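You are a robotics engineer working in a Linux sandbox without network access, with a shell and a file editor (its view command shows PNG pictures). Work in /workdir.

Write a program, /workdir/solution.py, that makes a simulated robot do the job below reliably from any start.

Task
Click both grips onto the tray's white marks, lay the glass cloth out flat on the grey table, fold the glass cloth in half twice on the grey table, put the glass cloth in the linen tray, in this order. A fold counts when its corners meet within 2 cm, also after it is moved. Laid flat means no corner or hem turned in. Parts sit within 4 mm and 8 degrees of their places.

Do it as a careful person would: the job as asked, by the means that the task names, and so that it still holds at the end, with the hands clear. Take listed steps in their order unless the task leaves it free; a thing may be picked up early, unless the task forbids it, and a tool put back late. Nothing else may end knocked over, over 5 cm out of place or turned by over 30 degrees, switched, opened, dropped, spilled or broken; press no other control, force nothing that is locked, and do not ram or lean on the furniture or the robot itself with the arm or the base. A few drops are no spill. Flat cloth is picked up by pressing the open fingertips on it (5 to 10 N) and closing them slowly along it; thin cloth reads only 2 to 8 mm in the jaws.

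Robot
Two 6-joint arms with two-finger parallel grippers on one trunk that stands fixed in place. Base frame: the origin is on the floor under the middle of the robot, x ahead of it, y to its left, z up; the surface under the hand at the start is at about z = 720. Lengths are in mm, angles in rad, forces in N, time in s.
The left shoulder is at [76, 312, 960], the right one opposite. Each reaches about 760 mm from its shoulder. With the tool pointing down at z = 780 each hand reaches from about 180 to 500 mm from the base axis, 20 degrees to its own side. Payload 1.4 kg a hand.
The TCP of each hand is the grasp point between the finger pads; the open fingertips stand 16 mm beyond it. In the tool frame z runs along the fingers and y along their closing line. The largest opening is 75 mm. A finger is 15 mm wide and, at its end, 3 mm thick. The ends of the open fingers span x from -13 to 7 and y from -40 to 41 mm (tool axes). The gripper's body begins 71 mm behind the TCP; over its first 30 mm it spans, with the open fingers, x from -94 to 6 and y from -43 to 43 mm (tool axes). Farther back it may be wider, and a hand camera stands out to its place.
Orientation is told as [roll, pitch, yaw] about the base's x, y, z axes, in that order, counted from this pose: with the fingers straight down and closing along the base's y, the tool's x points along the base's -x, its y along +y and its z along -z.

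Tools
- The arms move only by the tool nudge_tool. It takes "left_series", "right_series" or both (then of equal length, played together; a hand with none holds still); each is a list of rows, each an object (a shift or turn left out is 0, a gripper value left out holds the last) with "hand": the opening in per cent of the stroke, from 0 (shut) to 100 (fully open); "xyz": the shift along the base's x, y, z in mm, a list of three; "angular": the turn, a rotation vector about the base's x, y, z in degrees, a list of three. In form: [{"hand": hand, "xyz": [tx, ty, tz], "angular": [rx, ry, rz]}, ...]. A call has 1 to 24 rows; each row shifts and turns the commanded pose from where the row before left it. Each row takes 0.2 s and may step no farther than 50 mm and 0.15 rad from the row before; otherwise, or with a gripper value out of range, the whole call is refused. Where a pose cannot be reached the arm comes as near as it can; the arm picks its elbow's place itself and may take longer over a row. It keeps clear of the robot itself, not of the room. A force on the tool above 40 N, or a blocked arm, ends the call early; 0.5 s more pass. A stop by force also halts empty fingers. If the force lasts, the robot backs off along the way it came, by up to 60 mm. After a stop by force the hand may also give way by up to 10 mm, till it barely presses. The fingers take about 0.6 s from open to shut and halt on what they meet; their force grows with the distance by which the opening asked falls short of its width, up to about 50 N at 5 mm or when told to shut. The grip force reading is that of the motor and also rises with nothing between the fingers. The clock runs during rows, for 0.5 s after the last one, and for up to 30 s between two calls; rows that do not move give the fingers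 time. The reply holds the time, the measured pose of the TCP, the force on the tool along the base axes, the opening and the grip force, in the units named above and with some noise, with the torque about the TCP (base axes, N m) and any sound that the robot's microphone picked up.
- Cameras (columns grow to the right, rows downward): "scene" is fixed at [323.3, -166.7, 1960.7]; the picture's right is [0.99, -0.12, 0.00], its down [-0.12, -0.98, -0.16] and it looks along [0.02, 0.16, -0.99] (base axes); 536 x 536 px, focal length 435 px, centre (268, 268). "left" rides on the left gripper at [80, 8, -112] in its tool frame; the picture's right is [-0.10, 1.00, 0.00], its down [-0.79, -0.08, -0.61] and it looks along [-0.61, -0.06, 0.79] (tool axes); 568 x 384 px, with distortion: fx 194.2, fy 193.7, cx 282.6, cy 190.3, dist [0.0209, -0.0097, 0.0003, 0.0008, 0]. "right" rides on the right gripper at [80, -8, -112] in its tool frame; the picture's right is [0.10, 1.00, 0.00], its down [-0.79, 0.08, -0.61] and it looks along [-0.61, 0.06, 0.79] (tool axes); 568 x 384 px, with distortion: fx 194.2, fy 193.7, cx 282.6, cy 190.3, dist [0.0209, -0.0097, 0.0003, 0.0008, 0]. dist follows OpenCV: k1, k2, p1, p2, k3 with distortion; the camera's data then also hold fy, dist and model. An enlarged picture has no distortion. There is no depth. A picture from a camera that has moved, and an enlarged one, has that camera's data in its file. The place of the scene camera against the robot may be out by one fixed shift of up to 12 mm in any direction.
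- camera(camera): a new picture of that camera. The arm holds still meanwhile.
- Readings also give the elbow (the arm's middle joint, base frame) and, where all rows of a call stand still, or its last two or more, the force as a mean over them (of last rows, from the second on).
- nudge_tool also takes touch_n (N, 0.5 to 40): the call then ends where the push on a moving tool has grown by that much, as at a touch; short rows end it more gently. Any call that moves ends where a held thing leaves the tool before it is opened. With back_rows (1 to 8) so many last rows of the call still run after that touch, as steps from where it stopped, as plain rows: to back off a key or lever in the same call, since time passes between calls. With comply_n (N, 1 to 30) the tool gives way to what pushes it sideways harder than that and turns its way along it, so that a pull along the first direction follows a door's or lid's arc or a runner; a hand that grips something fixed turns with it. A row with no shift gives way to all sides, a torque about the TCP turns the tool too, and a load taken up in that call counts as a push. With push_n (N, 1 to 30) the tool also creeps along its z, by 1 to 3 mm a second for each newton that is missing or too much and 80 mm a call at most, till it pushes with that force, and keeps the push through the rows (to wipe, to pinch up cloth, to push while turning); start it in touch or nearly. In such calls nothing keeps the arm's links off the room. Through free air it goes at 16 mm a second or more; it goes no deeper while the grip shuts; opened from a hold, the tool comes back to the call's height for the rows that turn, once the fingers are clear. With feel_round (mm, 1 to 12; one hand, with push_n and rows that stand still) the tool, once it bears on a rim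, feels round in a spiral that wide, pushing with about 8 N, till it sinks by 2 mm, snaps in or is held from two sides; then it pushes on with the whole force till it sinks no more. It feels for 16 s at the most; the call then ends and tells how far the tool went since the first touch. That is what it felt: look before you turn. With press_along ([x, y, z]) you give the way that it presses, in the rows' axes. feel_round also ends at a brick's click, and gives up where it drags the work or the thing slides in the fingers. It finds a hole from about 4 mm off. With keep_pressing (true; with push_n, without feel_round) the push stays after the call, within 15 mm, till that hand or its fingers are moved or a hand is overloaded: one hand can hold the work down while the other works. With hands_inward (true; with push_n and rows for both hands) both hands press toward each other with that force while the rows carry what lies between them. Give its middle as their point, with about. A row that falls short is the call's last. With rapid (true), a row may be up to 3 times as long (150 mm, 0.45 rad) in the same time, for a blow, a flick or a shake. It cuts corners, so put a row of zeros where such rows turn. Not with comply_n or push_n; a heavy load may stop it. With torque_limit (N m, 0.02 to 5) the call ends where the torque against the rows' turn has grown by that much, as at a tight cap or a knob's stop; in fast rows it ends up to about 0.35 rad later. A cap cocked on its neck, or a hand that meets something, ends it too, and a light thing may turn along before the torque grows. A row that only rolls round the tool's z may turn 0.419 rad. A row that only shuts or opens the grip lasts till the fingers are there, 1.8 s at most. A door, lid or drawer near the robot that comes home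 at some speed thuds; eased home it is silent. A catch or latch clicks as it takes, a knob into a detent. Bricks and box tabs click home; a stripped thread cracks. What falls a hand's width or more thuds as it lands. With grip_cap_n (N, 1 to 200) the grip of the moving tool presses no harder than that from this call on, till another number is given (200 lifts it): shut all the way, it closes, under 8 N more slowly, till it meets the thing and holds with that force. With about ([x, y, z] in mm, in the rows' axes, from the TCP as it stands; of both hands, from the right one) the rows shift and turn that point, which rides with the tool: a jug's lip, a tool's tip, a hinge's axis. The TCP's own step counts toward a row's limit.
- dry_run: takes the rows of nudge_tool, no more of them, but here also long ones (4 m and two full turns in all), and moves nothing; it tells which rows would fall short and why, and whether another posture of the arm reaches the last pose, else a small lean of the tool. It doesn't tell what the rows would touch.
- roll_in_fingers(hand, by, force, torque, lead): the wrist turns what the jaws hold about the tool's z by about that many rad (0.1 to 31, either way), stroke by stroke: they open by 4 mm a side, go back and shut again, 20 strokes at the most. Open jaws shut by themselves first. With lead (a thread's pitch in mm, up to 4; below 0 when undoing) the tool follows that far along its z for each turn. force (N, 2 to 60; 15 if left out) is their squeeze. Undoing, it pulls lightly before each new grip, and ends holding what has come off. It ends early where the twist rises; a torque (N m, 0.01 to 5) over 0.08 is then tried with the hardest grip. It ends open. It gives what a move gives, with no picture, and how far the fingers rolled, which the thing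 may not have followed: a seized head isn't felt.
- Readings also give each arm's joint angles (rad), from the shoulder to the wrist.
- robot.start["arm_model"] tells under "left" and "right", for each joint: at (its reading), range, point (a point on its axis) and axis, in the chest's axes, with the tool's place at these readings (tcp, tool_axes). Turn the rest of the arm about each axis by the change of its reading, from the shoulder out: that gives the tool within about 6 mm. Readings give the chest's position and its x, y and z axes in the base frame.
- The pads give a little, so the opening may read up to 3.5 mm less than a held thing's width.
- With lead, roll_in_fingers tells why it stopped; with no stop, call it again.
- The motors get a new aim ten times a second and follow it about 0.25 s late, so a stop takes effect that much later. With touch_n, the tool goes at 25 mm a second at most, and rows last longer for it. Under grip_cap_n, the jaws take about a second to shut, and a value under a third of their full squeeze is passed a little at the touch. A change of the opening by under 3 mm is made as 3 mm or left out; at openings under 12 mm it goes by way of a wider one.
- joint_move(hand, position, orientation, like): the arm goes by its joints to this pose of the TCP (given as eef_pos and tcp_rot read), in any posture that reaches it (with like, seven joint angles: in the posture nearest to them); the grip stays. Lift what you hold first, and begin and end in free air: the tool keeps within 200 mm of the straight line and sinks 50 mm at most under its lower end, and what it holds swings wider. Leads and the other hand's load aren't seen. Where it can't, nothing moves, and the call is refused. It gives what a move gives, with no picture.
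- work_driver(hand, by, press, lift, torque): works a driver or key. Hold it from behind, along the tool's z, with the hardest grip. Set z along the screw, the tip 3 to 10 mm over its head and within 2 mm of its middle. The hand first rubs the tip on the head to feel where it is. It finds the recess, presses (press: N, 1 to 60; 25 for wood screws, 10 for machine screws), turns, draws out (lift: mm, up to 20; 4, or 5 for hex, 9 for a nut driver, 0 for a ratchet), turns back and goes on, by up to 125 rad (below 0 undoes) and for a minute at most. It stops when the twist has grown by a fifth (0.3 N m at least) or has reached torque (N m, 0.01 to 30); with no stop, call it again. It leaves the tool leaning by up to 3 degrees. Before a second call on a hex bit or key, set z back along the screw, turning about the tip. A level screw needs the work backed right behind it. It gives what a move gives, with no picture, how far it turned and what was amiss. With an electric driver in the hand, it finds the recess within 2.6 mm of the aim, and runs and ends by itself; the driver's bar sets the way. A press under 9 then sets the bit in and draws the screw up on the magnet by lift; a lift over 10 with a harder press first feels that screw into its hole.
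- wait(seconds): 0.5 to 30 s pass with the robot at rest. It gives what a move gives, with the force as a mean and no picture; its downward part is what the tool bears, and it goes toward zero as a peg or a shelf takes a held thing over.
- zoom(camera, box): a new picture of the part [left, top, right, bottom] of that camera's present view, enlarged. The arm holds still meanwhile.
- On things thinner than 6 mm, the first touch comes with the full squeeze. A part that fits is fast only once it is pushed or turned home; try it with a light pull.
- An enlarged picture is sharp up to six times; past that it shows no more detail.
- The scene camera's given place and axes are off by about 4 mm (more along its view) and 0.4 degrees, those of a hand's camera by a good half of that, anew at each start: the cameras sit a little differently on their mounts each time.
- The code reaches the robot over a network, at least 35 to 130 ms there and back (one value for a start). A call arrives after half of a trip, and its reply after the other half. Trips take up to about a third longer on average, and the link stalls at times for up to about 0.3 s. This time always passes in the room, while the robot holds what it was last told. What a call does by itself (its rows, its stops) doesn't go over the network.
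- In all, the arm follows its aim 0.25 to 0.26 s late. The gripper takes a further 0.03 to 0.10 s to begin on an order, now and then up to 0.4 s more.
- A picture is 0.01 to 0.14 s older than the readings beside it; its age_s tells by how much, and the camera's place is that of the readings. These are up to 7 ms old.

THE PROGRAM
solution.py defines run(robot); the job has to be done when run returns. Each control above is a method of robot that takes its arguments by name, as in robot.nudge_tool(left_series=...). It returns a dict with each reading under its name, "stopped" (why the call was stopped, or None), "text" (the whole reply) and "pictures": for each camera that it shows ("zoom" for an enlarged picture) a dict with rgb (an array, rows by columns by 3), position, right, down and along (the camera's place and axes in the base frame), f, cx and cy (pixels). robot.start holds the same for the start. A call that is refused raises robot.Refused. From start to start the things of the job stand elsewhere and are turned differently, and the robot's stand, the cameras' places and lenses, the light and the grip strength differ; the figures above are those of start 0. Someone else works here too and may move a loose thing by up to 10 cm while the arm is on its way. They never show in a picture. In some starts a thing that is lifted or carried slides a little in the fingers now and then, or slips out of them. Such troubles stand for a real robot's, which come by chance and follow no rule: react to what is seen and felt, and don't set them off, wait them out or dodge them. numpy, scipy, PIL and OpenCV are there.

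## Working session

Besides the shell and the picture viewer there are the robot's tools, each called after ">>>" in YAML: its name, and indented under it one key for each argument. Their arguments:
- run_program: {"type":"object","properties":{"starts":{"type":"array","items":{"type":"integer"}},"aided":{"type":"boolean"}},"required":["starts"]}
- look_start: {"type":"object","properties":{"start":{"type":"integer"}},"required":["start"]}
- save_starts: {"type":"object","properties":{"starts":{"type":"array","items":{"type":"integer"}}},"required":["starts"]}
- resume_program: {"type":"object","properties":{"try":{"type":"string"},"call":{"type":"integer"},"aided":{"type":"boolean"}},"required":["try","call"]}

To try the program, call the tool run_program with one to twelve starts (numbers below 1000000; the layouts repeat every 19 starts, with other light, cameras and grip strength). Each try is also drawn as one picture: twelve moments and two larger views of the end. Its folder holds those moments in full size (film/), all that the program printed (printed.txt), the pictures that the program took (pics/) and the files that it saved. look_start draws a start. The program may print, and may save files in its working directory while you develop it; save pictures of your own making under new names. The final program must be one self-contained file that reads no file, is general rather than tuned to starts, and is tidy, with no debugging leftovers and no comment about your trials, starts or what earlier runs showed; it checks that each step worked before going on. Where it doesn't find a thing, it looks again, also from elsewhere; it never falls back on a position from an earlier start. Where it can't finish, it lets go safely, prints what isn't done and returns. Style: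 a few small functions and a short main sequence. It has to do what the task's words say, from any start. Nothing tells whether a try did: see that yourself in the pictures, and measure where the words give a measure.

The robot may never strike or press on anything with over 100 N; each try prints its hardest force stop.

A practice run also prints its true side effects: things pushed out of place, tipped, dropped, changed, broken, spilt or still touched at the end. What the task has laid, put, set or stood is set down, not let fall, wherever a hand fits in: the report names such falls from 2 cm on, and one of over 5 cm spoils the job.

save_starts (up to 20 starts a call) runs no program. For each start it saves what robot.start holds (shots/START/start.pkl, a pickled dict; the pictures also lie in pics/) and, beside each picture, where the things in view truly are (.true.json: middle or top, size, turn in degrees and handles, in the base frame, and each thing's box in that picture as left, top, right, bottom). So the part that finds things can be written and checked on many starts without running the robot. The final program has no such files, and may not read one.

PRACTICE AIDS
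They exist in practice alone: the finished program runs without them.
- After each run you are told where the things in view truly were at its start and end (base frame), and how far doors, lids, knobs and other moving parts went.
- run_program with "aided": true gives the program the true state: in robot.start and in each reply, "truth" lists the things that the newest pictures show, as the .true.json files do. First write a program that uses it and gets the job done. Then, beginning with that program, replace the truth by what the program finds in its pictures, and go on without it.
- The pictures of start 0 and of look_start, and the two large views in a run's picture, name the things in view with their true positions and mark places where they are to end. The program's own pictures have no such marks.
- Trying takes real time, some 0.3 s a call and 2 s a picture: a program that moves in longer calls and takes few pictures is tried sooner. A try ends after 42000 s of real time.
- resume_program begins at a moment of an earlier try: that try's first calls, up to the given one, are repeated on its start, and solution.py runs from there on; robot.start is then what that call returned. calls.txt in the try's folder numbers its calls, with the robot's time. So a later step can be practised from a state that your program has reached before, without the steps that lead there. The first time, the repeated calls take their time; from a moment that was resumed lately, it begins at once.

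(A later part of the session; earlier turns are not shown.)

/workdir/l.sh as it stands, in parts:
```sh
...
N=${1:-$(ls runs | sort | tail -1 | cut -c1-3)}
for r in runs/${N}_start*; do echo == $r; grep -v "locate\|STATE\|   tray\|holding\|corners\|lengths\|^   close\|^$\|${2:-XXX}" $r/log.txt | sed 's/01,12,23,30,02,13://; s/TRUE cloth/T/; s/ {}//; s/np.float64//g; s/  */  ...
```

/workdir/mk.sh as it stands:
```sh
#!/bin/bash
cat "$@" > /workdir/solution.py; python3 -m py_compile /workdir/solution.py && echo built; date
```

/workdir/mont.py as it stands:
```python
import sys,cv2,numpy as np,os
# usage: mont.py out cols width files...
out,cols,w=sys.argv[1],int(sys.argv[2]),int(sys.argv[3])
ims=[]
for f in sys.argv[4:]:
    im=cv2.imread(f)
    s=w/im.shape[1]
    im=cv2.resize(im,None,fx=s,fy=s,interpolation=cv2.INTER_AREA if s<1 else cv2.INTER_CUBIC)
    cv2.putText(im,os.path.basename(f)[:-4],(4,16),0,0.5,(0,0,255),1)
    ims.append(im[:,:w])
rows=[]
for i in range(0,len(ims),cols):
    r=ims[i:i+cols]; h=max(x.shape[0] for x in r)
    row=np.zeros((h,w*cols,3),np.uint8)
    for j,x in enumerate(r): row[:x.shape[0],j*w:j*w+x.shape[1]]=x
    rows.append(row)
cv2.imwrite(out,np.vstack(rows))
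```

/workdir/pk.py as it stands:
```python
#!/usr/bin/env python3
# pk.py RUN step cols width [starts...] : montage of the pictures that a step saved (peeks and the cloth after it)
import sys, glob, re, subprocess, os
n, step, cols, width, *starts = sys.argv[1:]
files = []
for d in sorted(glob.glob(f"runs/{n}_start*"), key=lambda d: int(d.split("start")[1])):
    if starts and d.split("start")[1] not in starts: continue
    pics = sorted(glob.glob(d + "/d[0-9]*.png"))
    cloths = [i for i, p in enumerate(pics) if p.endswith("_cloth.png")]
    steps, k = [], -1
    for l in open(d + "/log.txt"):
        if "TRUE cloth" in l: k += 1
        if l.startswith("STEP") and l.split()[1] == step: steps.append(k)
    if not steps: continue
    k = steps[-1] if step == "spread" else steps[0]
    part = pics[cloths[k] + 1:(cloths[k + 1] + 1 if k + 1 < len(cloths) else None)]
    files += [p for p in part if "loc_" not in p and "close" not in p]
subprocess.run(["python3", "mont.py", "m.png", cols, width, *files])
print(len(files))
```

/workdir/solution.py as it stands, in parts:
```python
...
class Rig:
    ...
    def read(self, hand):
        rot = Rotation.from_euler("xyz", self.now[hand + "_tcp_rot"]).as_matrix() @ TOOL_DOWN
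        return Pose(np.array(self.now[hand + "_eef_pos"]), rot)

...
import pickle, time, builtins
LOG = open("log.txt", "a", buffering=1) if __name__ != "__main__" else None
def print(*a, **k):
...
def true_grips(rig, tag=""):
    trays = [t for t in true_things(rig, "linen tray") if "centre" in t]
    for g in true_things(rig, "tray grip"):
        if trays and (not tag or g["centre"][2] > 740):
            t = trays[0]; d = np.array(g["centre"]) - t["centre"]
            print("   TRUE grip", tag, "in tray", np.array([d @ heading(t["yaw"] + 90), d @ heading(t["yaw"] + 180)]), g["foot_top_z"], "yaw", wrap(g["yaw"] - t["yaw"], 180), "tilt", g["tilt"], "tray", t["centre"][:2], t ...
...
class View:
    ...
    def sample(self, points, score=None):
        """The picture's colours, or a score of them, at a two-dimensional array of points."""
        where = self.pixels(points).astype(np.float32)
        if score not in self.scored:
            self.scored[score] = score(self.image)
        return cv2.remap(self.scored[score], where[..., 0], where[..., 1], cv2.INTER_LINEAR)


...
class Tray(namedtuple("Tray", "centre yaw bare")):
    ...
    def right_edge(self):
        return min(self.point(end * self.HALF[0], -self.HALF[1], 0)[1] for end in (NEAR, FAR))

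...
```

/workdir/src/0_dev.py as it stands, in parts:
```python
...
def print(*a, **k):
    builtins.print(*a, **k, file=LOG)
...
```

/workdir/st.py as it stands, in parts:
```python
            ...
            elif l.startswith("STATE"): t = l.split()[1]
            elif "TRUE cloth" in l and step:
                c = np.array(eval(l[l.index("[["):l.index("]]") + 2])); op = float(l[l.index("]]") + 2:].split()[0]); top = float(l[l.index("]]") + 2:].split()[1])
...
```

View /workdir/m.png

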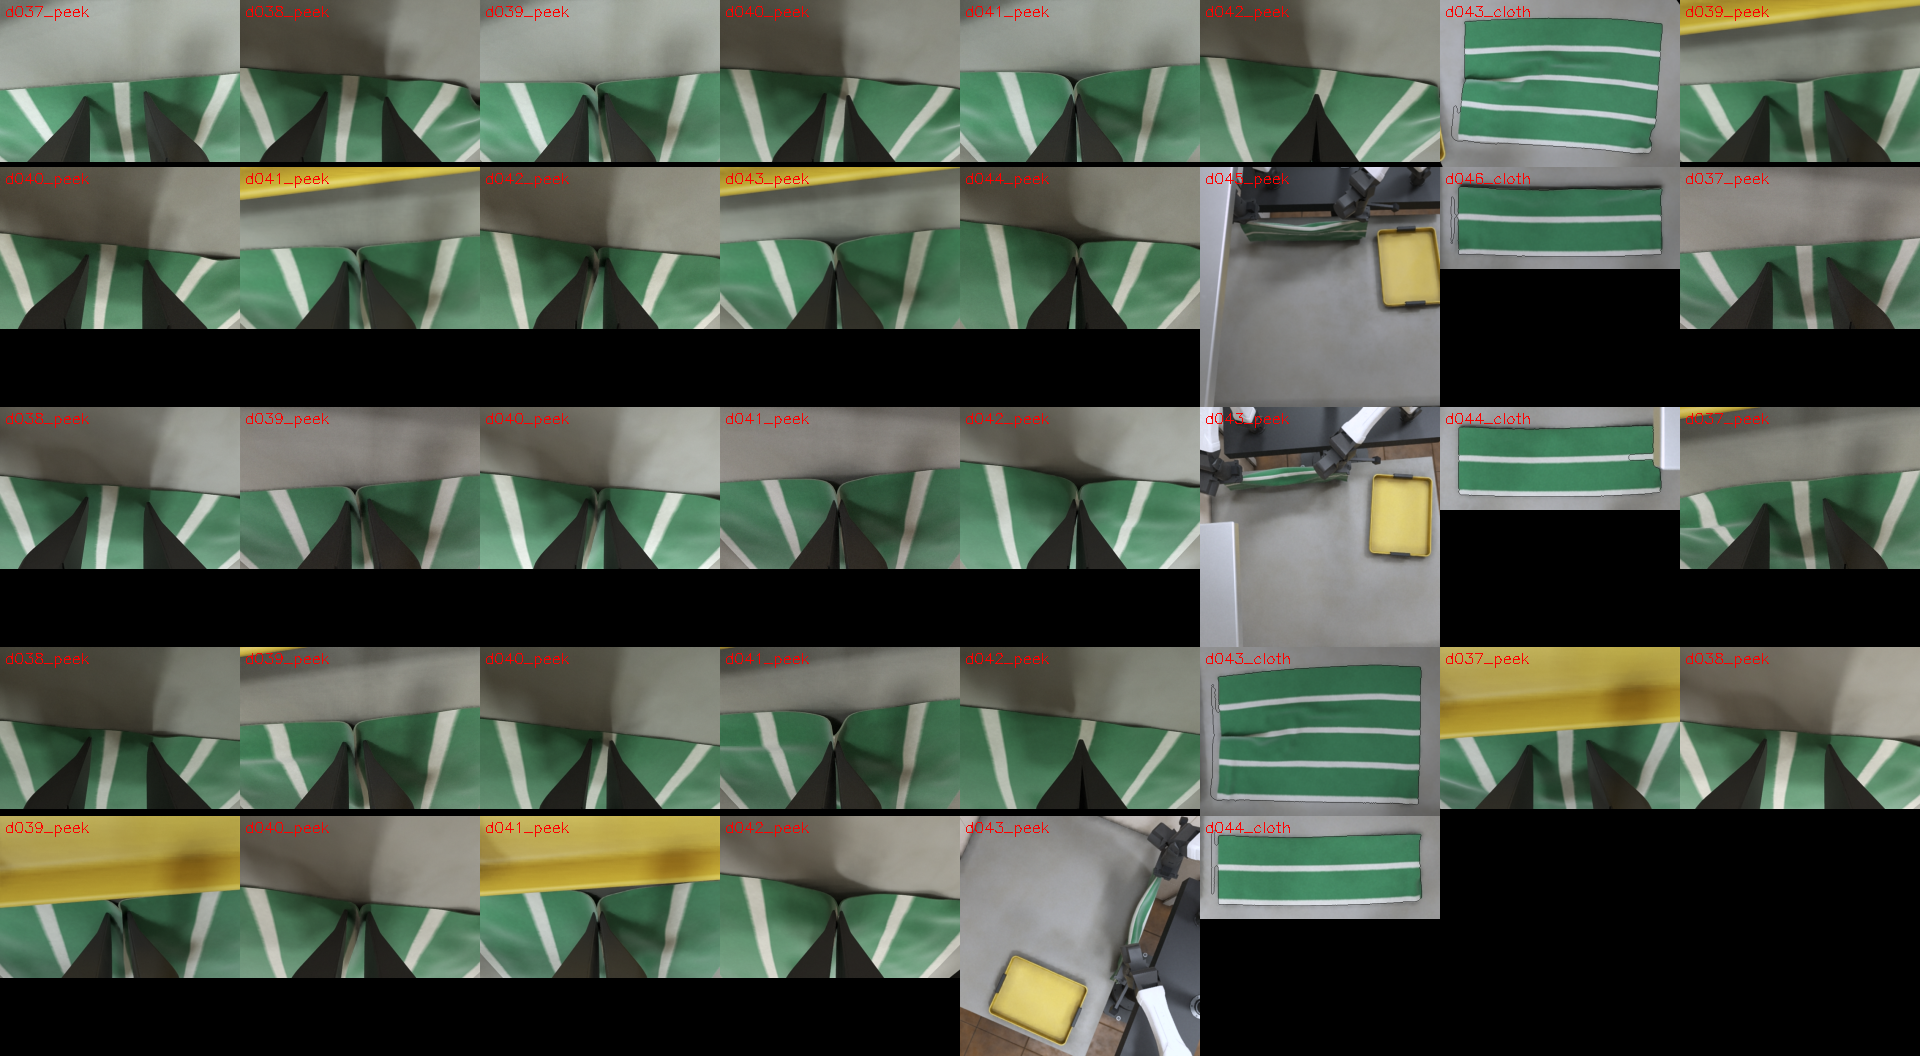

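```bash
cd /workdir && python3 mont.py m.png 4 480 $(for s in 40 41 42 43 44 45 46 47; do ls runs/110_start$s/pics/*scene.png | head -1; done); ls runs/110_start45/pics | head -5; python3 - <<'EOF'
import json,glob,numpy as np
for s in list(range(40,48)):
    f=sorted(glob.glob(f"runs/110_start{s}/pics/*scene.json"))
    if f:
        j=json.load(open(f[0])); print(s, np.round(j["position"]), np.round(j["along"],2), j.get("f"))
import pickle
for s in range(39):
    j=pickle.load(open(f"shots/{s}/start.pkl","rb"))["pictures"]["scene"]; print(s, np.round(j["position"]).astype(int).tolist(), end="; ")
EOF
```

```text
000_left.json
000_left.png
000_right.json
000_right.png
000_scene.json
40 [ 759.  337. 1928.] [-0.31 -0.15 -0.94] 372.1
41 [ 261.  -16. 1991.] [ 0.07  0.08 -0.99] 394.2
42 [ 808.   13. 1969.] [-0.3   0.01 -0.95] 506.1
43 [ 588.  -18. 2007.] [-0.14  0.01 -0.99] 496.6
44 [ 262.  -47. 1970.] [ 0.03  0.17 -0.98] 356.2
45 [ 467.  -63. 1986.] [-0.13  0.15 -0.98] 380.9
46 [ 733.   38. 2000.] [-0.18 -0.04 -0.98] 450.0
47 [ 510.   68. 1989.] [ 0.04 -0.09 -1.  ] 453.4
0 [323, -167, 1961]; 1 [206, -120, 1962]; 2 [657, 262, 1974]; 3 [581, 318, 1973]; 4 [68, -150, 1950]; 5 [813, 67, 1962]; 6 [502, 393, 1963]; 7 [213, -292, 1945]; 8 [579, 303, 1955]; 9 [638, 142, 1962]; 10 [338, -46, 2010]; 11 [505, 312, 1956]; 12 [836, 283, 1926]; 13 [506, 134, 2015]; 14 [690, 198, 1970]; 15 [318, -169, 1983]; 16 [377, -6, 1986]; 17 [382, 104, 2015]; 18 [434, 24, 2001]; 19 [254, -227, 1935]; 20 [518, 94, 1984]; 21 [182, -33, 1982]; 22 [412, 23, 2015]; 23 [742, 250, 1922]; 24 [234, -259, 1922]; 25 [678, 408, 1938]; 26 [686, 82, 1967]; 27 [501, 101, 2014]; 28 [458, -128, 1972]; 29 [708, 358, 1948]; 30 [781, 246, 1948]; 31 [292, -71, 1976]; 32 [526, 365, 1971]; 33 [179, -79, 1958]; 34 [421, -93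, 2003]; 35 [702, 331, 1956]; 36 [715, 386, 1937]; 37 [290, 226, 1938]; 38 [808, 236, 1945]; 
```

View /workdir/m.png

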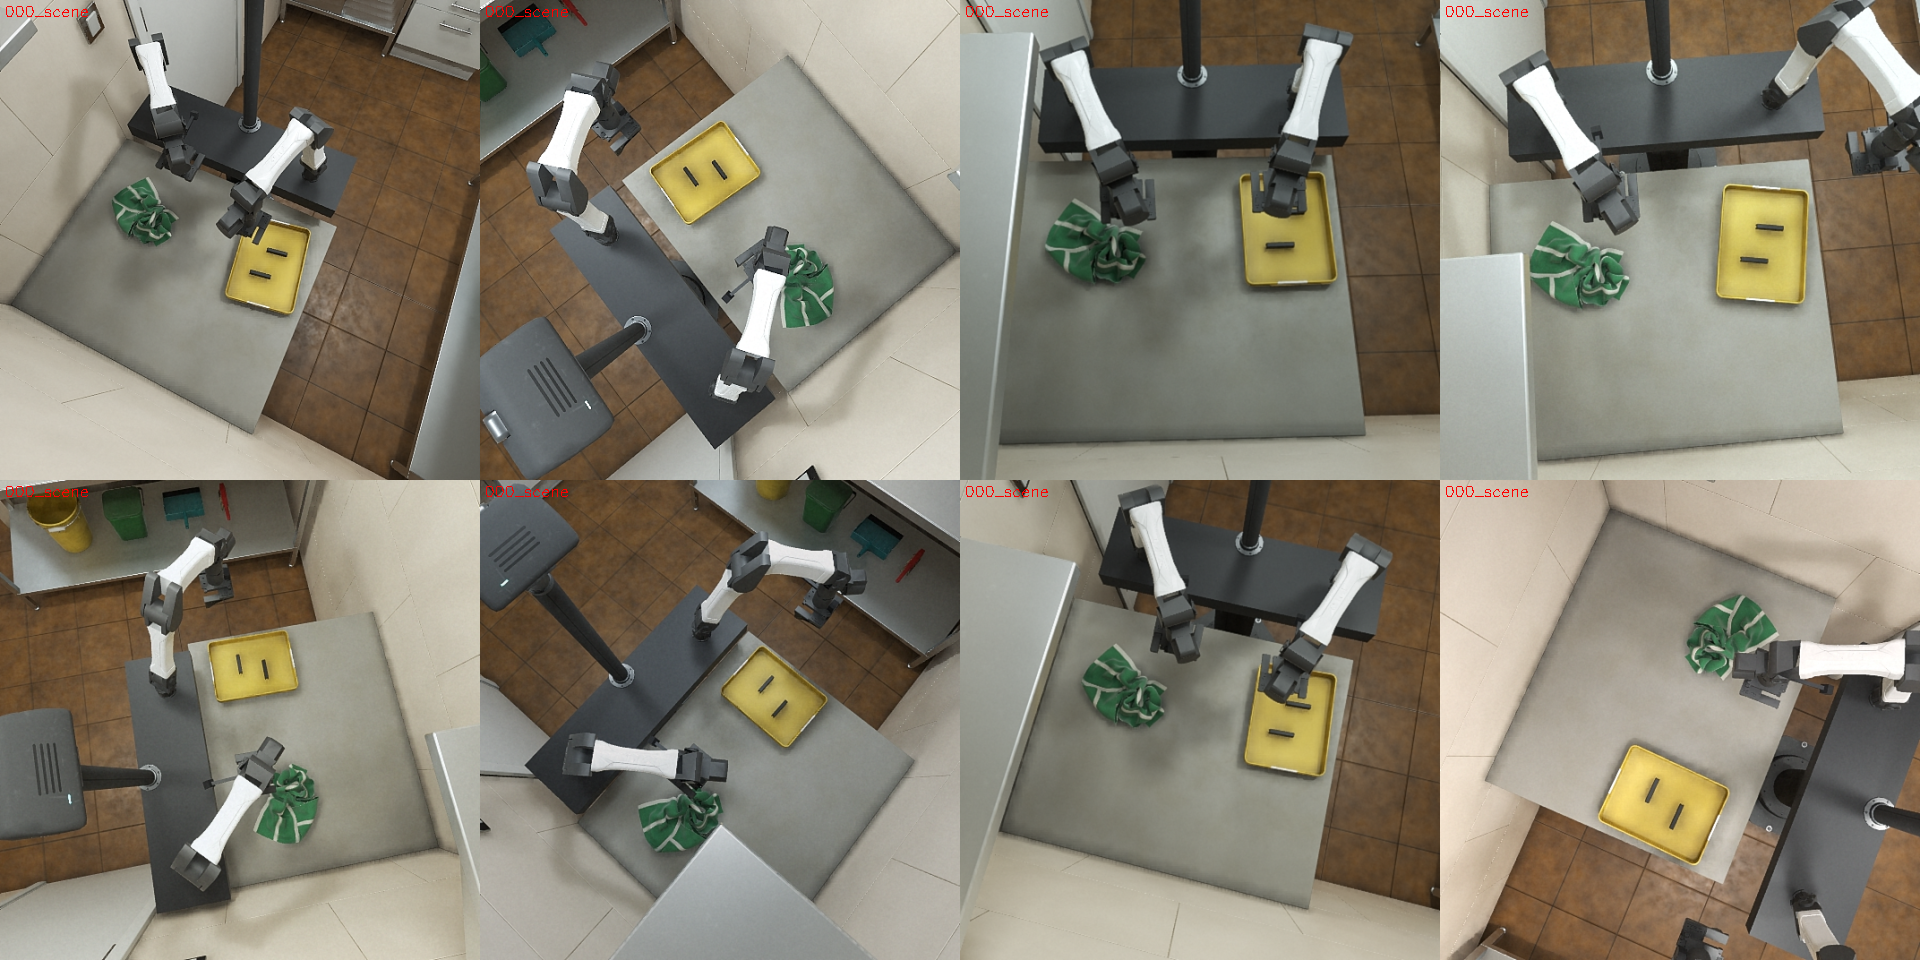

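>>> save_starts:
  starts: [40,41,42,43,44,45,46,47,48,49,50,51,52,53,54,55,56,57,58,59]

```text
shots/40: start.pkl, pics/000_scene.true.json, pics/000_right.true.json, pics/000_left.true.json
shots/41: start.pkl, pics/000_scene.true.json, pics/000_right.true.json, pics/000_left.true.json
shots/42: start.pkl, pics/000_scene.true.json, pics/000_right.true.json, pics/000_left.true.json
shots/43: start.pkl, pics/000_scene.true.json, pics/000_right.true.json, pics/000_left.true.json
shots/44: start.pkl, pics/000_scene.true.json, pics/000_right.true.json, pics/000_left.true.json
shots/45: start.pkl, pics/000_scene.true.json, pics/000_right.true.json, pics/000_left.true.json
shots/46: start.pkl, pics/000_scene.true.json, pics/000_right.true.json, pics/000_left.true.json
shots/47: start.pkl, pics/000_scene.true.json, pics/000_right.true.json, pics/000_left.true.json
shots/48: start.pkl, pics/000_scene.true.json, pics/000_right.true.json, pics/000_left.true.json
shots/49: start.pkl, pics/000_scene.true.json, pics/000_right.true.json, pics/000_left.true.json
shots/50: start.pkl, pics/000_scene.true.json, pics/000_right.true.json, pics/000_left.true.json
shots/51: start.pkl, pics/000_scene.true.json, pics/000_right.true.json, pics/000_left.true.json
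shots/52: start.pkl, pics/000_scene.true.json, pics/000_right.true.json, pics/000_left.true.json
shots/53: start.pkl, pics/000_scene.true.json, pics/000_right.true.json, pics/000_left.true.json
shots/54: start.pkl, pics/000_scene.true.json, pics/000_right.true.json, pics/000_left.true.json
shots/55: start.pkl, pics/000_scene.true.json, pics/000_right.true.json, pics/000_left.true.json
shots/56: start.pkl, pics/000_scene.true.json, pics/000_right.true.json, pics/000_left.true.json
shots/57: start.pkl, pics/000_scene.true.json, pics/000_right.true.json, pics/000_left.true.json
shots/58: start.pkl, pics/000_scene.true.json, pics/000_right.true.json, pics/000_left.true.json
shots/59: start.pkl, pics/000_scene.true.json, pics/000_right.true.json, pics/000_left.true.json
```

```bash
cd /workdir && cat > dev/occ.py <<'EOF'
import sys, pickle, json, glob, numpy as np, cv2
sys.path.insert(0, "/workdir")
import importlib.util
spec = importlib.util.spec_from_file_location("__main__", "solution.py"); S = {"__name__": "__main__"}; exec(open("solution.py").read(), S)
tiles = []
for s in [int(a) for a in sys.argv[1:]]:
    st = pickle.load(open(f"shots/{s}/start.pkl", "rb"))
    v = S["View"](st["pictures"]["scene"])
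    tr = json.load(open(glob.glob(f"shots/{s}/pics/*scene.true.json")[0]))
    tr = tr["things"] if isinstance(tr, dict) else tr
    t = [x for x in tr if x["name"] == "linen tray" and "centre" in x][0]
    tray = S["Tray"](np.array(t["centre"][:2]), t["yaw"] + 90, ())
    m = min(-60, tray.right_edge() - 300)
    pts = S["grid"](np.array([460, m, 722.]), (260, 330), 0, 3.3)
    im = np.clip(v.sample(pts), 0, 255).astype(np.uint8)[::-1, ::-1, ::-1].copy()
    h, w = im.shape[:2]
    cv2.rectangle(im, (int(w / 2 - 247 / 3.3), int(h / 2 - 160 / 3.3)), (int(w / 2 + 247 / 3.3), int(h / 2 + 175 / 3.3)), (0, 0, 255), 1)
    cv2.putText(im, str(s), (2, 14), 0, 0.5, (0, 0, 255), 1)
    tiles.append(im)
while len(tiles) % 10: tiles.append(0 * tiles[0])
cv2.imwrite("m.png", np.vstack([np.hstack(tiles[i:i + 10]) for i in range(0, len(tiles), 10)]))
EOF
python3 dev/occ.py $(seq 0 38) $(seq 40 59)
```

```text
(no output)
```

View /workdir/m.png

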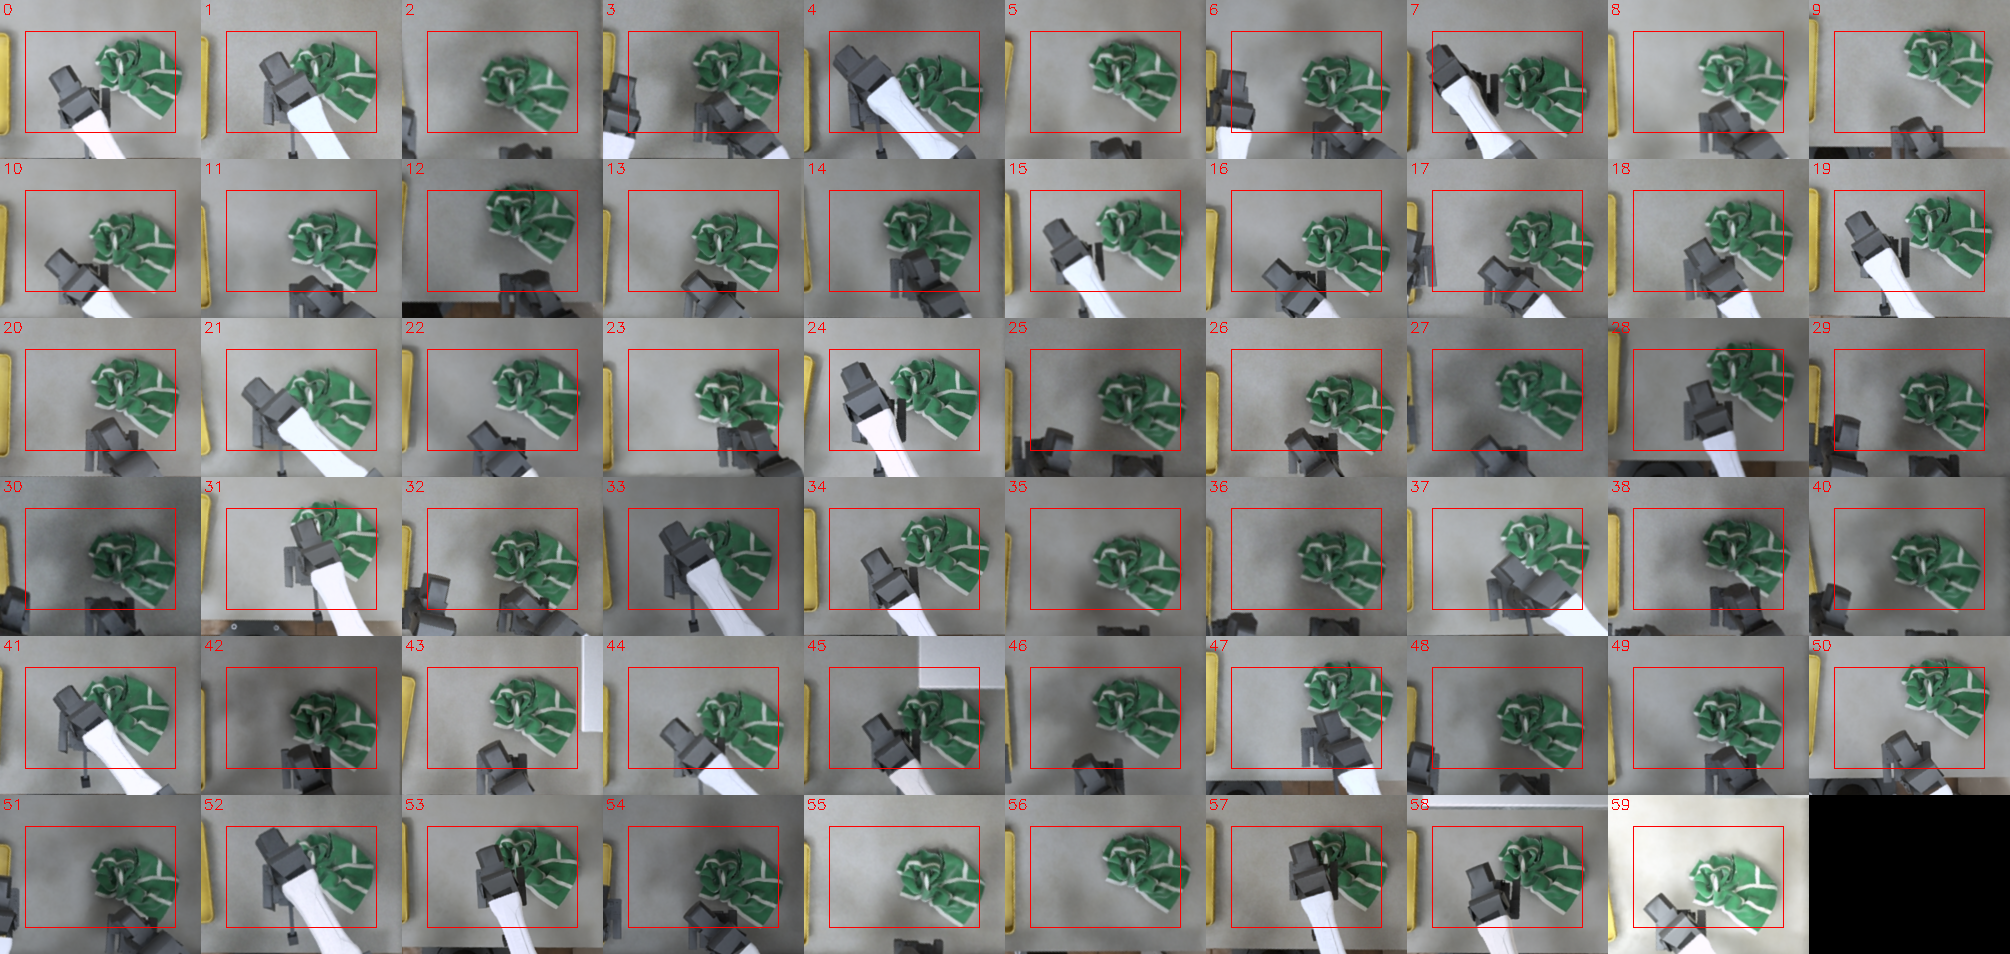

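```bash
cd /workdir; for s in 47 42 40 46 43; do echo "== $s"; awk '/STEP fold1/{f=1} f&&/STATE/{exit} f' runs/110_start$s/log.txt | grep -v "locate\|holding\|   tray\|lopsided\|corners" | sed 's/01,12,23,30,02,13://; s/TRUE cloth/T/; s/np.float64//g; s/  */ /g; s/array//g' | cut -c1-190; done
```

```text
== 47
STEP fold1
 felt [((-0.6), (0.69)), ((5.1), (-0.76))] [14.9, 11.6] [([ 0.5, -1.7, 0.1]), ([ 0.4, -0.1, -0.5])]
 felt [((-0.3), (0.44)), ((0.8), (-0.16))] [14.2, 13.8] [([ 1.3, -1.2, 0.1]), ([-0.1, -0.9, -0.2])]
 peek pressed [[444, 43, 737], [439, -414, 736]] c0 [280 77 721] 0-3 [ -2 490 0] 1-2 [ 0 484 1] 0-1 [-329 13 -1] 3-2 [-327 7 0]
 peek gathered [[447, 42, 737], [443, -414, 737]] c0 [297 80 721] 0-3 [ 3 495 0] 1-2 [ 1 495 0] 0-1 [-301 11 0] 3-2 [-303 11 0]
 shut [([1.6, 0.1, 2.9]), ([1.7, 0.3, 3.3])]
 peek pinched [2.8, 2.1] [[442, 44, 754], [439, -413, 757]] c0 [294 79 721] 0-3 [ 0 494 0] 1-2 [ 5 495 0] 0-1 [-297 9 0] 3-2 [-292 10 0]
 LOPSIDED [(5.0), (2.2)]
 peek hang [] c0 [250 40 739] 0-3 [-31 489 -4] 1-2 [ -1 489 -1] 0-1 [-37 6 -2] 3-2 [-7 6 1]
 T [[345, 39, 721], [379, 1, 721], [358, -459, 721], [354, -454, 722]] 0.51 735.0 [ 51. 460.5 6.5 493.1 498.2 455.7] {}
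== 42
STEP fold1
 felt [((3.3), (0.65)), ((-0.8), (-0.4))] [14.4, 14.3] [([ 1.2, -1.2, -0.3]), ([ 0.5, -0.1, 0.1])]
 felt [((0.4), (0.24)), ((-0.2), (0.09))] [15.3, 14.8] [([-0.2, -2.2, -0. ]), ([-0.4, 0.6, 0. ])]
 peek pressed [[445, 76, 736], [448, -375, 737]] c0 [278 82 721] 0-3 [ -9 487 0] 1-2 [-24 473 0] 0-1 [-313 13 0] 3-2 [-328 -1 0]
 peek gathered [[448, 76, 737], [448, -376, 737]] c0 [298 88 721] 0-3 [ -2 497 0] 1-2 [-20 478 0] 0-1 [-282 19 0] 3-2 [-300 0 0]
 shut [([3.2, 0.5, 3.2]), ([-0.9, -0.3, 2.4])]
 peek pinched [2.2, 2.2] [[443, 79, 754], [445, -374, 755]] c0 [290 85 721] 0-3 [ -6 491 0] 1-2 [-19 477 0] 0-1 [-283 15 0] 3-2 [-296 1 0]
 LOPSIDED [(-0.5), (-4.0)]
 peek hang [] c0 [267 81 738] 0-3 [ -8 492 -11] 1-2 [ -8 486 0] 0-1 [ -3 9 -10] 3-2 [-3 3 1]
 T [[345, 77, 733], [363, 65, 729], [351, -416, 721], [343, -415, 722]] 0.5 737.0 [ 22. 481.2 8.1 492.1 493.2 480.5] {}
== 40
STEP fold1
 felt [((1.6), (0.24)), ((0.2), (-0.78))] [15.1, 16.2] [([ 0.1, -1.5, -0.1]), ([ 1.6, -0.1, 0. ])]
 felt [((0.4), (0.06)), ((-0.1), (-0.68))] [14.7, 17.2] [([ 0.7, 0.8, -0.1]), ([ 2.2, -0.2, 0.1])]
 felt [((0.2), (-0.06)), ((-0.3), (-0.54))] [16.1, 16.0] [([-0.1, 0.2, -0. ]), ([2.3, 0.1, 0.2])]
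 felt [((-0.1), (-0.01)), ((-0.3), (-0.41))] [15.7, 16.2] [([-0. , 0.1, 0. ]), ([1.6, 0. , 0.1])]
 peek pressed [[450, 67, 737], [452, -391, 737]] c0 [285 91 721] 0-3 [-14 482 0] 1-2 [ 6 488 1] 0-1 [-334 8 -1] 3-2 [-314 14 0]
 peek gathered [[451, 66, 738], [452, -391, 737]] c0 [301 103 721] 0-3 [ 17 487 0] 1-2 [ 8 496 0] 0-1 [-303 16 0] 3-2 [-312 25 0]
 shut [([ 0.6, -1.5, 3.6]), ([-1.7, 0.1, 3.1])]
 peek pinched [2.1, 0.0] [[448, 67, 754], [445, -386, 747]] c0 [304 105 721] 0-3 [ 28 482 0] 1-2 [ 8 496 0] 0-1 [-295 17 0] 3-2 [-315 31 0]
Looking again: the fingers do not hold the cloth.
 T [[303, 104, 721], [599, 87, 721], [592, -407, 721], [276, -377, 721]] 0.93 742.0 [296.5 494. 317.4 481.8 587.1 565.4] {}
== 46
STEP fold1
 felt [((0.4), (0.04)), ((2.2), (-0.49))] [14.0, 11.0] [([-0.7, -0.9, -0. ]), ([ 0.6, -0.8, -0.2])]
 felt [((-0.2), (0.0)), ((0.2), (0.0))] [14.3, 11.9] [([-0.2, -0.9, 0. ]), ([ 0. , -0.5, -0. ])]
 peek pressed [[441, 52, 737], [455, -398, 736]] c0 [285 50 721] 0-3 [-14 469 -1] 1-2 [-16 487 1] 0-1 [-330 -21 -1] 3-2 [-332 -3 1]
 peek gathered [[439, 52, 737], [459, -399, 736]] c0 [299 76 722] 0-3 [ 8 490 1] 1-2 [-24 495 0] 0-1 [-298 0 1] 3-2 [-330 5 0]
 shut [([ 0.6, -0.9, 3.1]), ([ 2.3, -1.6, 2.6])]
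 peek pinched [2.2, 0.0] [[440, 53, 755], [454, -399, 758]] c0 [300 77 721] 0-3 [ 17 487 0] 1-2 [-24 494 0] 0-1 [-293 2 0] 3-2 [-334 9 0]
Looking again: the fingers do not hold the cloth.
 T [[300, 77, 722], [595, 75, 721], [617, -419, 721], [283, -410, 721]] 0.95 741.0 [295. 494.5 334.1 487.3 588.6 576.7] {}
== 43
STEP fold1
 felt [((1.7), (0.77)), ((2.1), (-0.22))] [16.2, 11.8] [([ 2.3, -1.2, -0.1]), ([-0.5, 1.4, -0.2])]
 felt [((0.0), (0.32)), ((0.4), (0.06))] [15.2, 12.7] [([ 1.3, -0.5, 0. ]), ([ 0.1, 0.1, -0.1])]
 peek pressed [[452, 25, 737], [460, -426, 736]] c0 [285 50 721] 0-3 [-20 487 0] 1-2 [-16 486 1] 0-1 [-332 -7 -1] 3-2 [-328 -8 0]
 peek gathered [[456, 24, 737], [464, -425, 737]] c0 [304 55 721] 0-3 [-18 496 0] 1-2 [-15 495 0] 0-1 [-303 -6 0] 3-2 [-300 -7 0]
 shut [([ 3.8, -0.3, 3.1]), ([ 1.8, -0.4, 3.4])]
 peek pinched [2.2, 2.2] [[453, 27, 754], [461, -425, 756]] c0 [306 54 721] 0-3 [-15 494 0] 1-2 [-13 495 0] 0-1 [-296 -8 0] 3-2 [-294 -7 0]
 LOPSIDED [(1.3), (0.7)]
 peek hang [] c0 [269 45 741] 0-3 [-16 490 -3] 1-2 [ 3 490 -1] 0-1 [-21 3 -1] 3-2 [-2 3 1]
 T [[349, 42, 721], [358, 44, 721], [362, -451, 721], [356, -449, 721]] 0.51 735.0 [ 9.2 495. 6.3 491. 493.2 493. ] {}
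```

```bash
cd /workdir && ./pk.py 110 stow 6 320 41 43 44 47
```

```text
24
```

View /workdir/m.png

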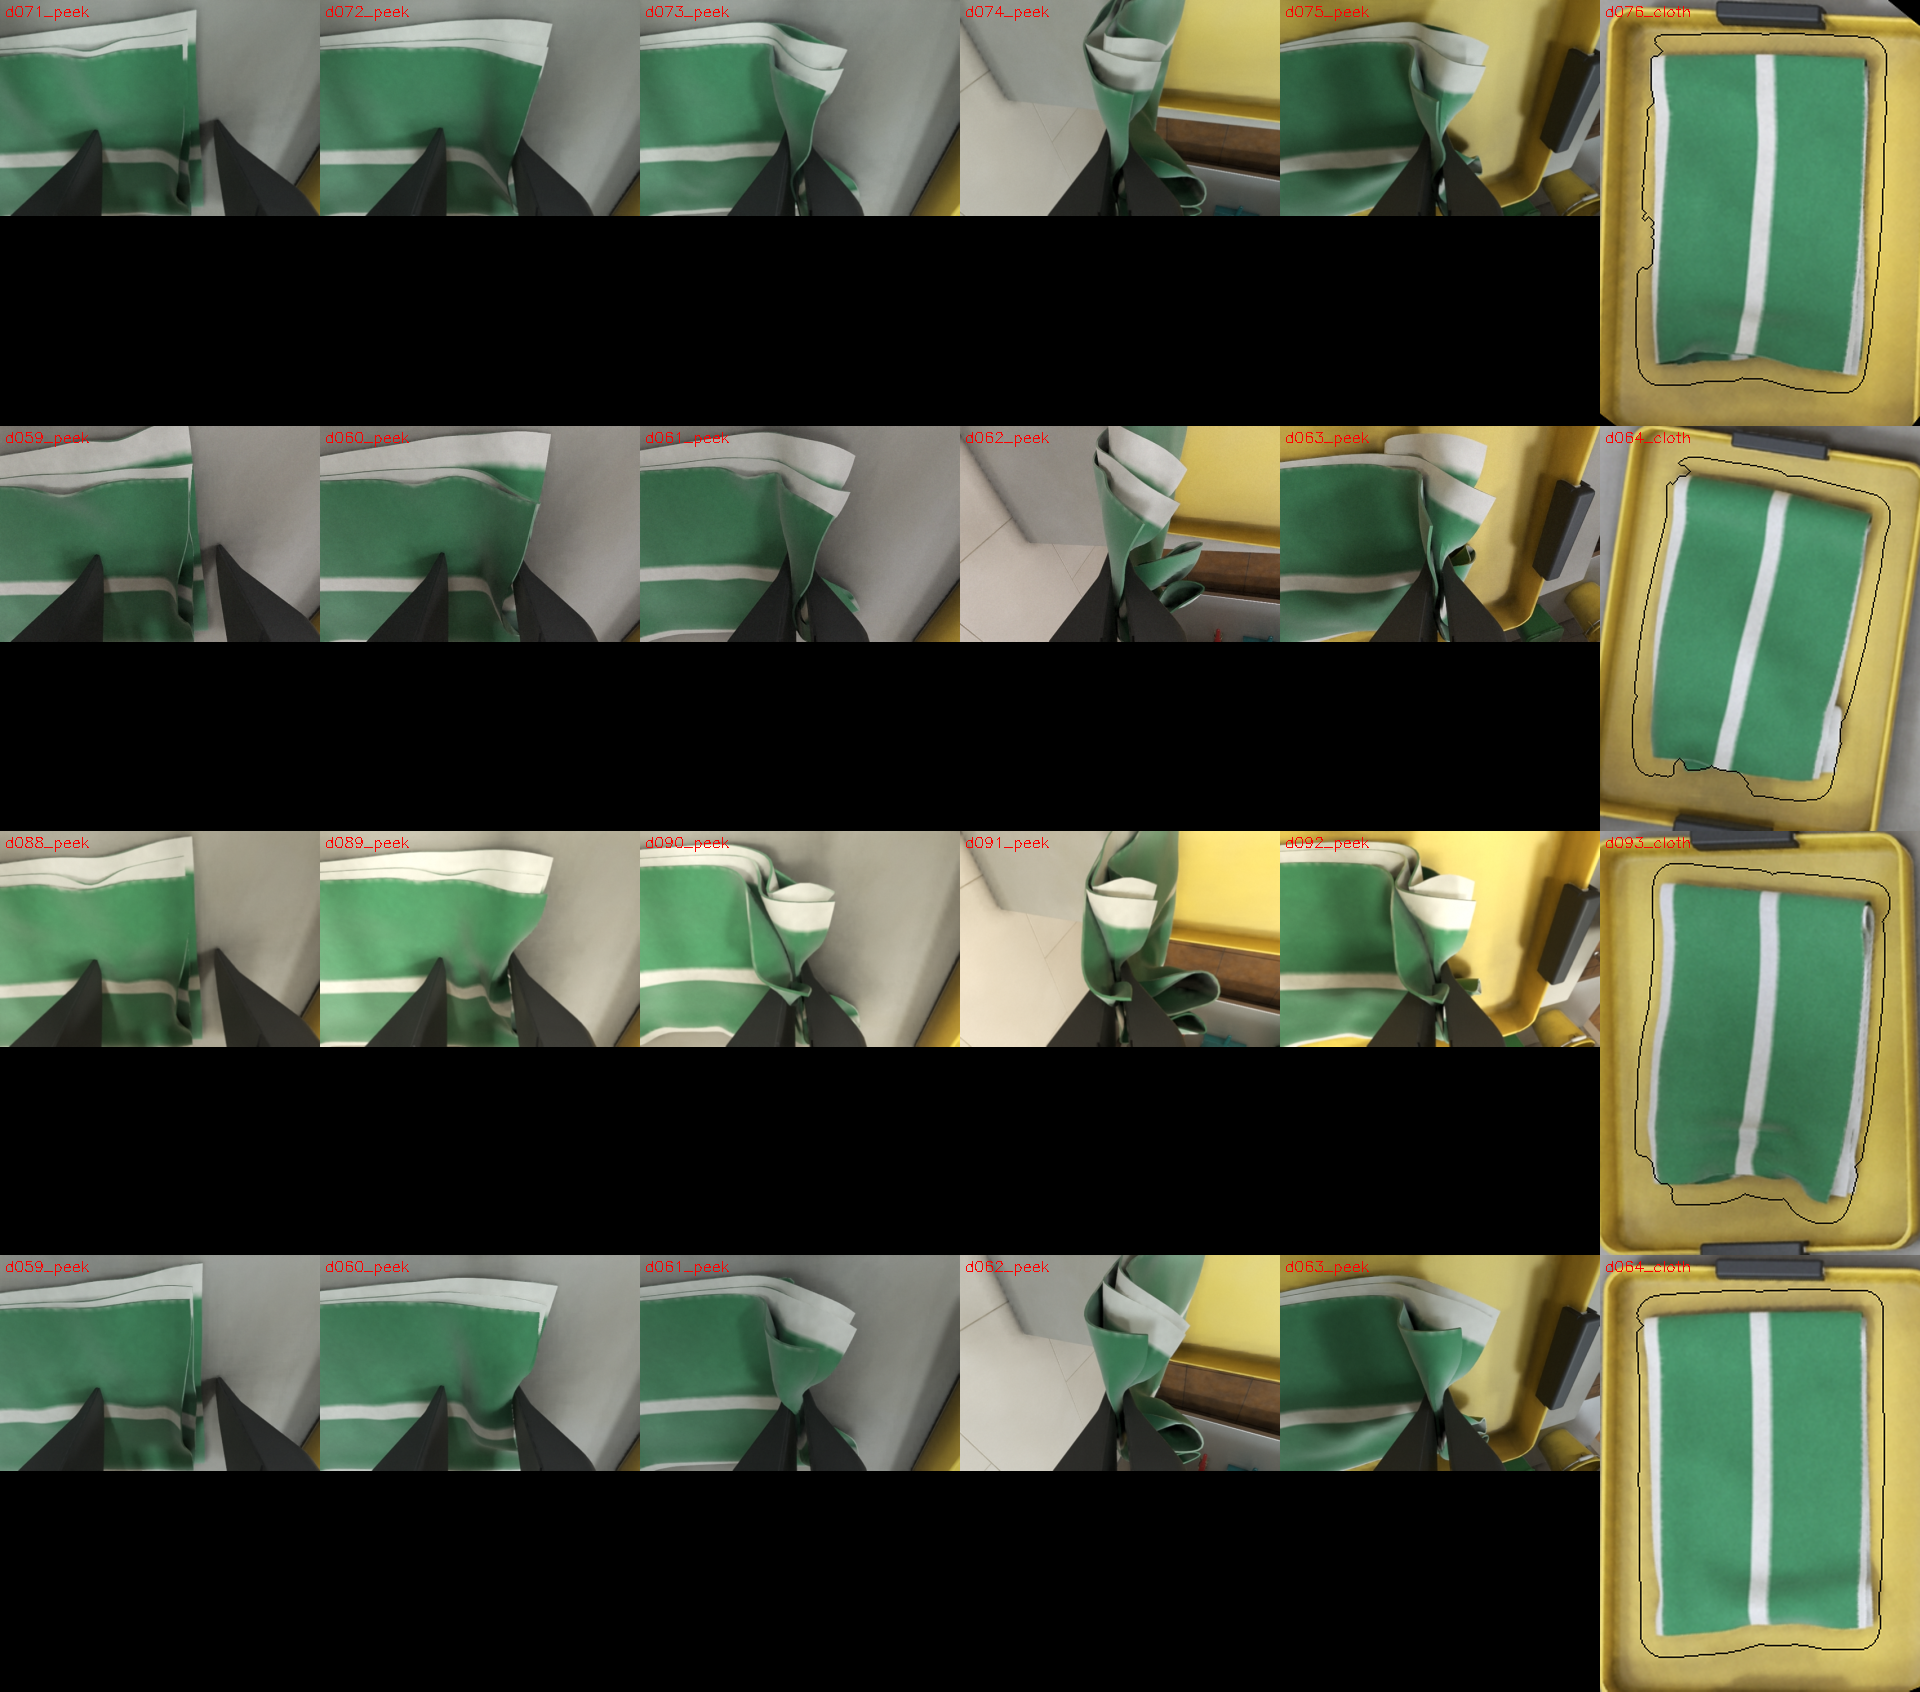

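```bash
cd /workdir && cat > sl.sh <<'EOF'
#!/bin/bash
# sl.sh RUN step starts...: the log of one step
R=$1; S=$2; shift; shift
for s in "$@"; do echo "== $s"; awk "/STEP $S/{f=1} f&&/STATE/{exit} f" runs/${R}_start$s/log.txt | grep -v "locate\|holding\|   tray\|lopsided\|corners\|felt\|shut\|  end \|${X:-XXX}" | sed 's/01,12,23,30,02,13://; s/TRUE cloth/T/; s/np.float64//g; s/  */ /g; s/array//g; s/ {}//' | cut -c1-190; done
EOF
chmod +x sl.sh; ./sl.sh 110 stow 41 43 44 42
```

```text
== 41
STEP stow
 peek pressed [[409, 74, 739]] c0 [338 91 723] 0-3 [-7 4 -1] 1-2 [-9 4 -5] 0-1 [-4 2 2] 3-2 [-6 2 -2]
 note: 444.8 ['stopped in row 3 (left hand): the held thing left the tool; the commanded pose is now the measured one']
 note: 448.7 ['stopped in row 1 (left hand): the held thing left the tool; the commanded pose is now the measured one']
 peek gathered [[409, 66, 738]] c0 [344 98 721] 0-3 [-8 2 -6] 1-2 [ -7 4 -20] 0-1 [-3 2 0] 3-2 [ -2 4 -14]
 peek pinched [5.1] [[406, 75, 750]] c0 [349 96 736] 0-3 [ -2 3 -14] 1-2 [ 0 12 -34] 0-1 [-2 0 2] 3-2 [ 0 9 -18]
 peek hang [[572, 295, 990]] c0 [541 232 961] 0-3 [ 0 -1 -13] 1-2 [ -3 1 -42] 0-1 [-1 -2 2] 3-2 [ -4 0 -27]
 peek low [[392, 301, 772]] c0 [353 243 764] 0-3 [ -9 0 -16] 1-2 [-34 2 -43] 0-1 [-2 0 9] 3-2 [-27 2 -18]
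 T [[335, 236, 726], [347, 232, 726], [337, 246, 732], [335, 241, 728]] 0.25 761.0 [12.6 18.2 6.7 5.4 11.8 15.1]
== 43
STEP stow
 peek pressed [[414, -26, 739]] c0 [343 20 722] 0-3 [-15 -1 -8] 1-2 [-13 0 -12] 0-1 [-8 1 1] 3-2 [-6 2 -3]
 peek gathered [[414, -31, 739]] c0 [351 33 721] 0-3 [-16 8 -30] 1-2 [-12 6 -31] 0-1 [-4 3 0] 3-2 [ 0 1 -1]
 peek pinched [6.4] [[414, -25, 756]] c0 [356 33 740] 0-3 [-12 3 -9] 1-2 [ -9 10 -37] 0-1 [0 3 1] 3-2 [ 3 10 -27]
 peek hang [[559, 194, 998]] c0 [517 171 965] 0-3 [ 0 -7 -18] 1-2 [ -4 -3 -45] 0-1 [-3 3 0] 3-2 [ -7 7 -27]
 peek low [[382, 222, 778]] c0 [342 190 769] 0-3 [ -5 -14 -19] 1-2 [-41 3 -44] 0-1 [ 1 -5 6] 3-2 [-35 12 -19]
 T [[329, 187, 726], [348, 187, 726], [323, 207, 731], [323, 202, 726]] 0.24 763.0 [19. 32.4 7.1 16.2 21.5 29.2]
== 44
STEP stow
 peek pressed [[406, 133, 739]] c0 [337 156 722] 0-3 [-7 4 -2] 1-2 [-6 -1 -5] 0-1 [-9 2 1] 3-2 [-8 -3 -2]
 peek gathered [[405, 127, 738]] c0 [346 167 724] 0-3 [-5 5 -8] 1-2 [ -4 -1 -14] 0-1 [-8 4 3] 3-2 [-7 -2 -3]
 peek pinched [5.9] [[405, 130, 757]] c0 [351 153 758] 0-3 [-2 0 -3] 1-2 [-15 11 -49] 0-1 [-8 1 12] 3-2 [-21 12 -34]
 peek hang [[524, 357, 995]] c0 [502 302 981] 0-3 [ 2 -4 -5] 1-2 [ 6 -14 -53] 0-1 [ -3 -11 8] 3-2 [ 1 -21 -40]
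 peek low [[345, 353, 778]] c0 [323 300 777] 0-3 [ -4 -4 -10] 1-2 [-30 -15 -49] 0-1 [ 1 -9 6] 3-2 [-25 -20 -33]
 T [[285, 297, 726], [291, 304, 726], [277, 317, 734], [282, 304, 728]] 0.25 756.0 [ 9.2 20.7 15.2 7.9 23. 9.2]
== 42
STEP stow
 peek pressed [[394, 44, 738]] c0 [334 57 722] 0-3 [ 5 6 -4] 1-2 [ 21 -7 -12] 0-1 [-22 13 0] 3-2 [-6 0 -8]
 peek gathered [[392, 46, 737]] c0 [340 72 737] 0-3 [ 8 6 -4] 1-2 [ 20 -8 -13] 0-1 [-17 15 3] 3-2 [-5 1 -6]
 peek pinched [5.2] [[394, 44, 754]] c0 [359 62 764] 0-3 [ 17 33 -20] 1-2 [ 24 28 -29] 0-1 [-4 17 11] 3-2 [ 3 12 2]
 peek hang [[524, 258, 993]] c0 [495 206 994] 0-3 [-17 16 -27] 1-2 [ -4 27 -33] 0-1 [-19 -7 6] 3-2 [-6 4 0]
 peek low [[347, 254, 775]] c0 [332 203 796] 0-3 [-31 14 -8] 1-2 [-27 26 -23] 0-1 [-10 -8 19] 3-2 [-6 4 4]
 T [[289, 189, 736], [301, 200, 734], [296, 184, 743], [289, 185, 737]] 0.25 751.0 [16.4 19. 9.3 4.1 11.1 19.4]
```

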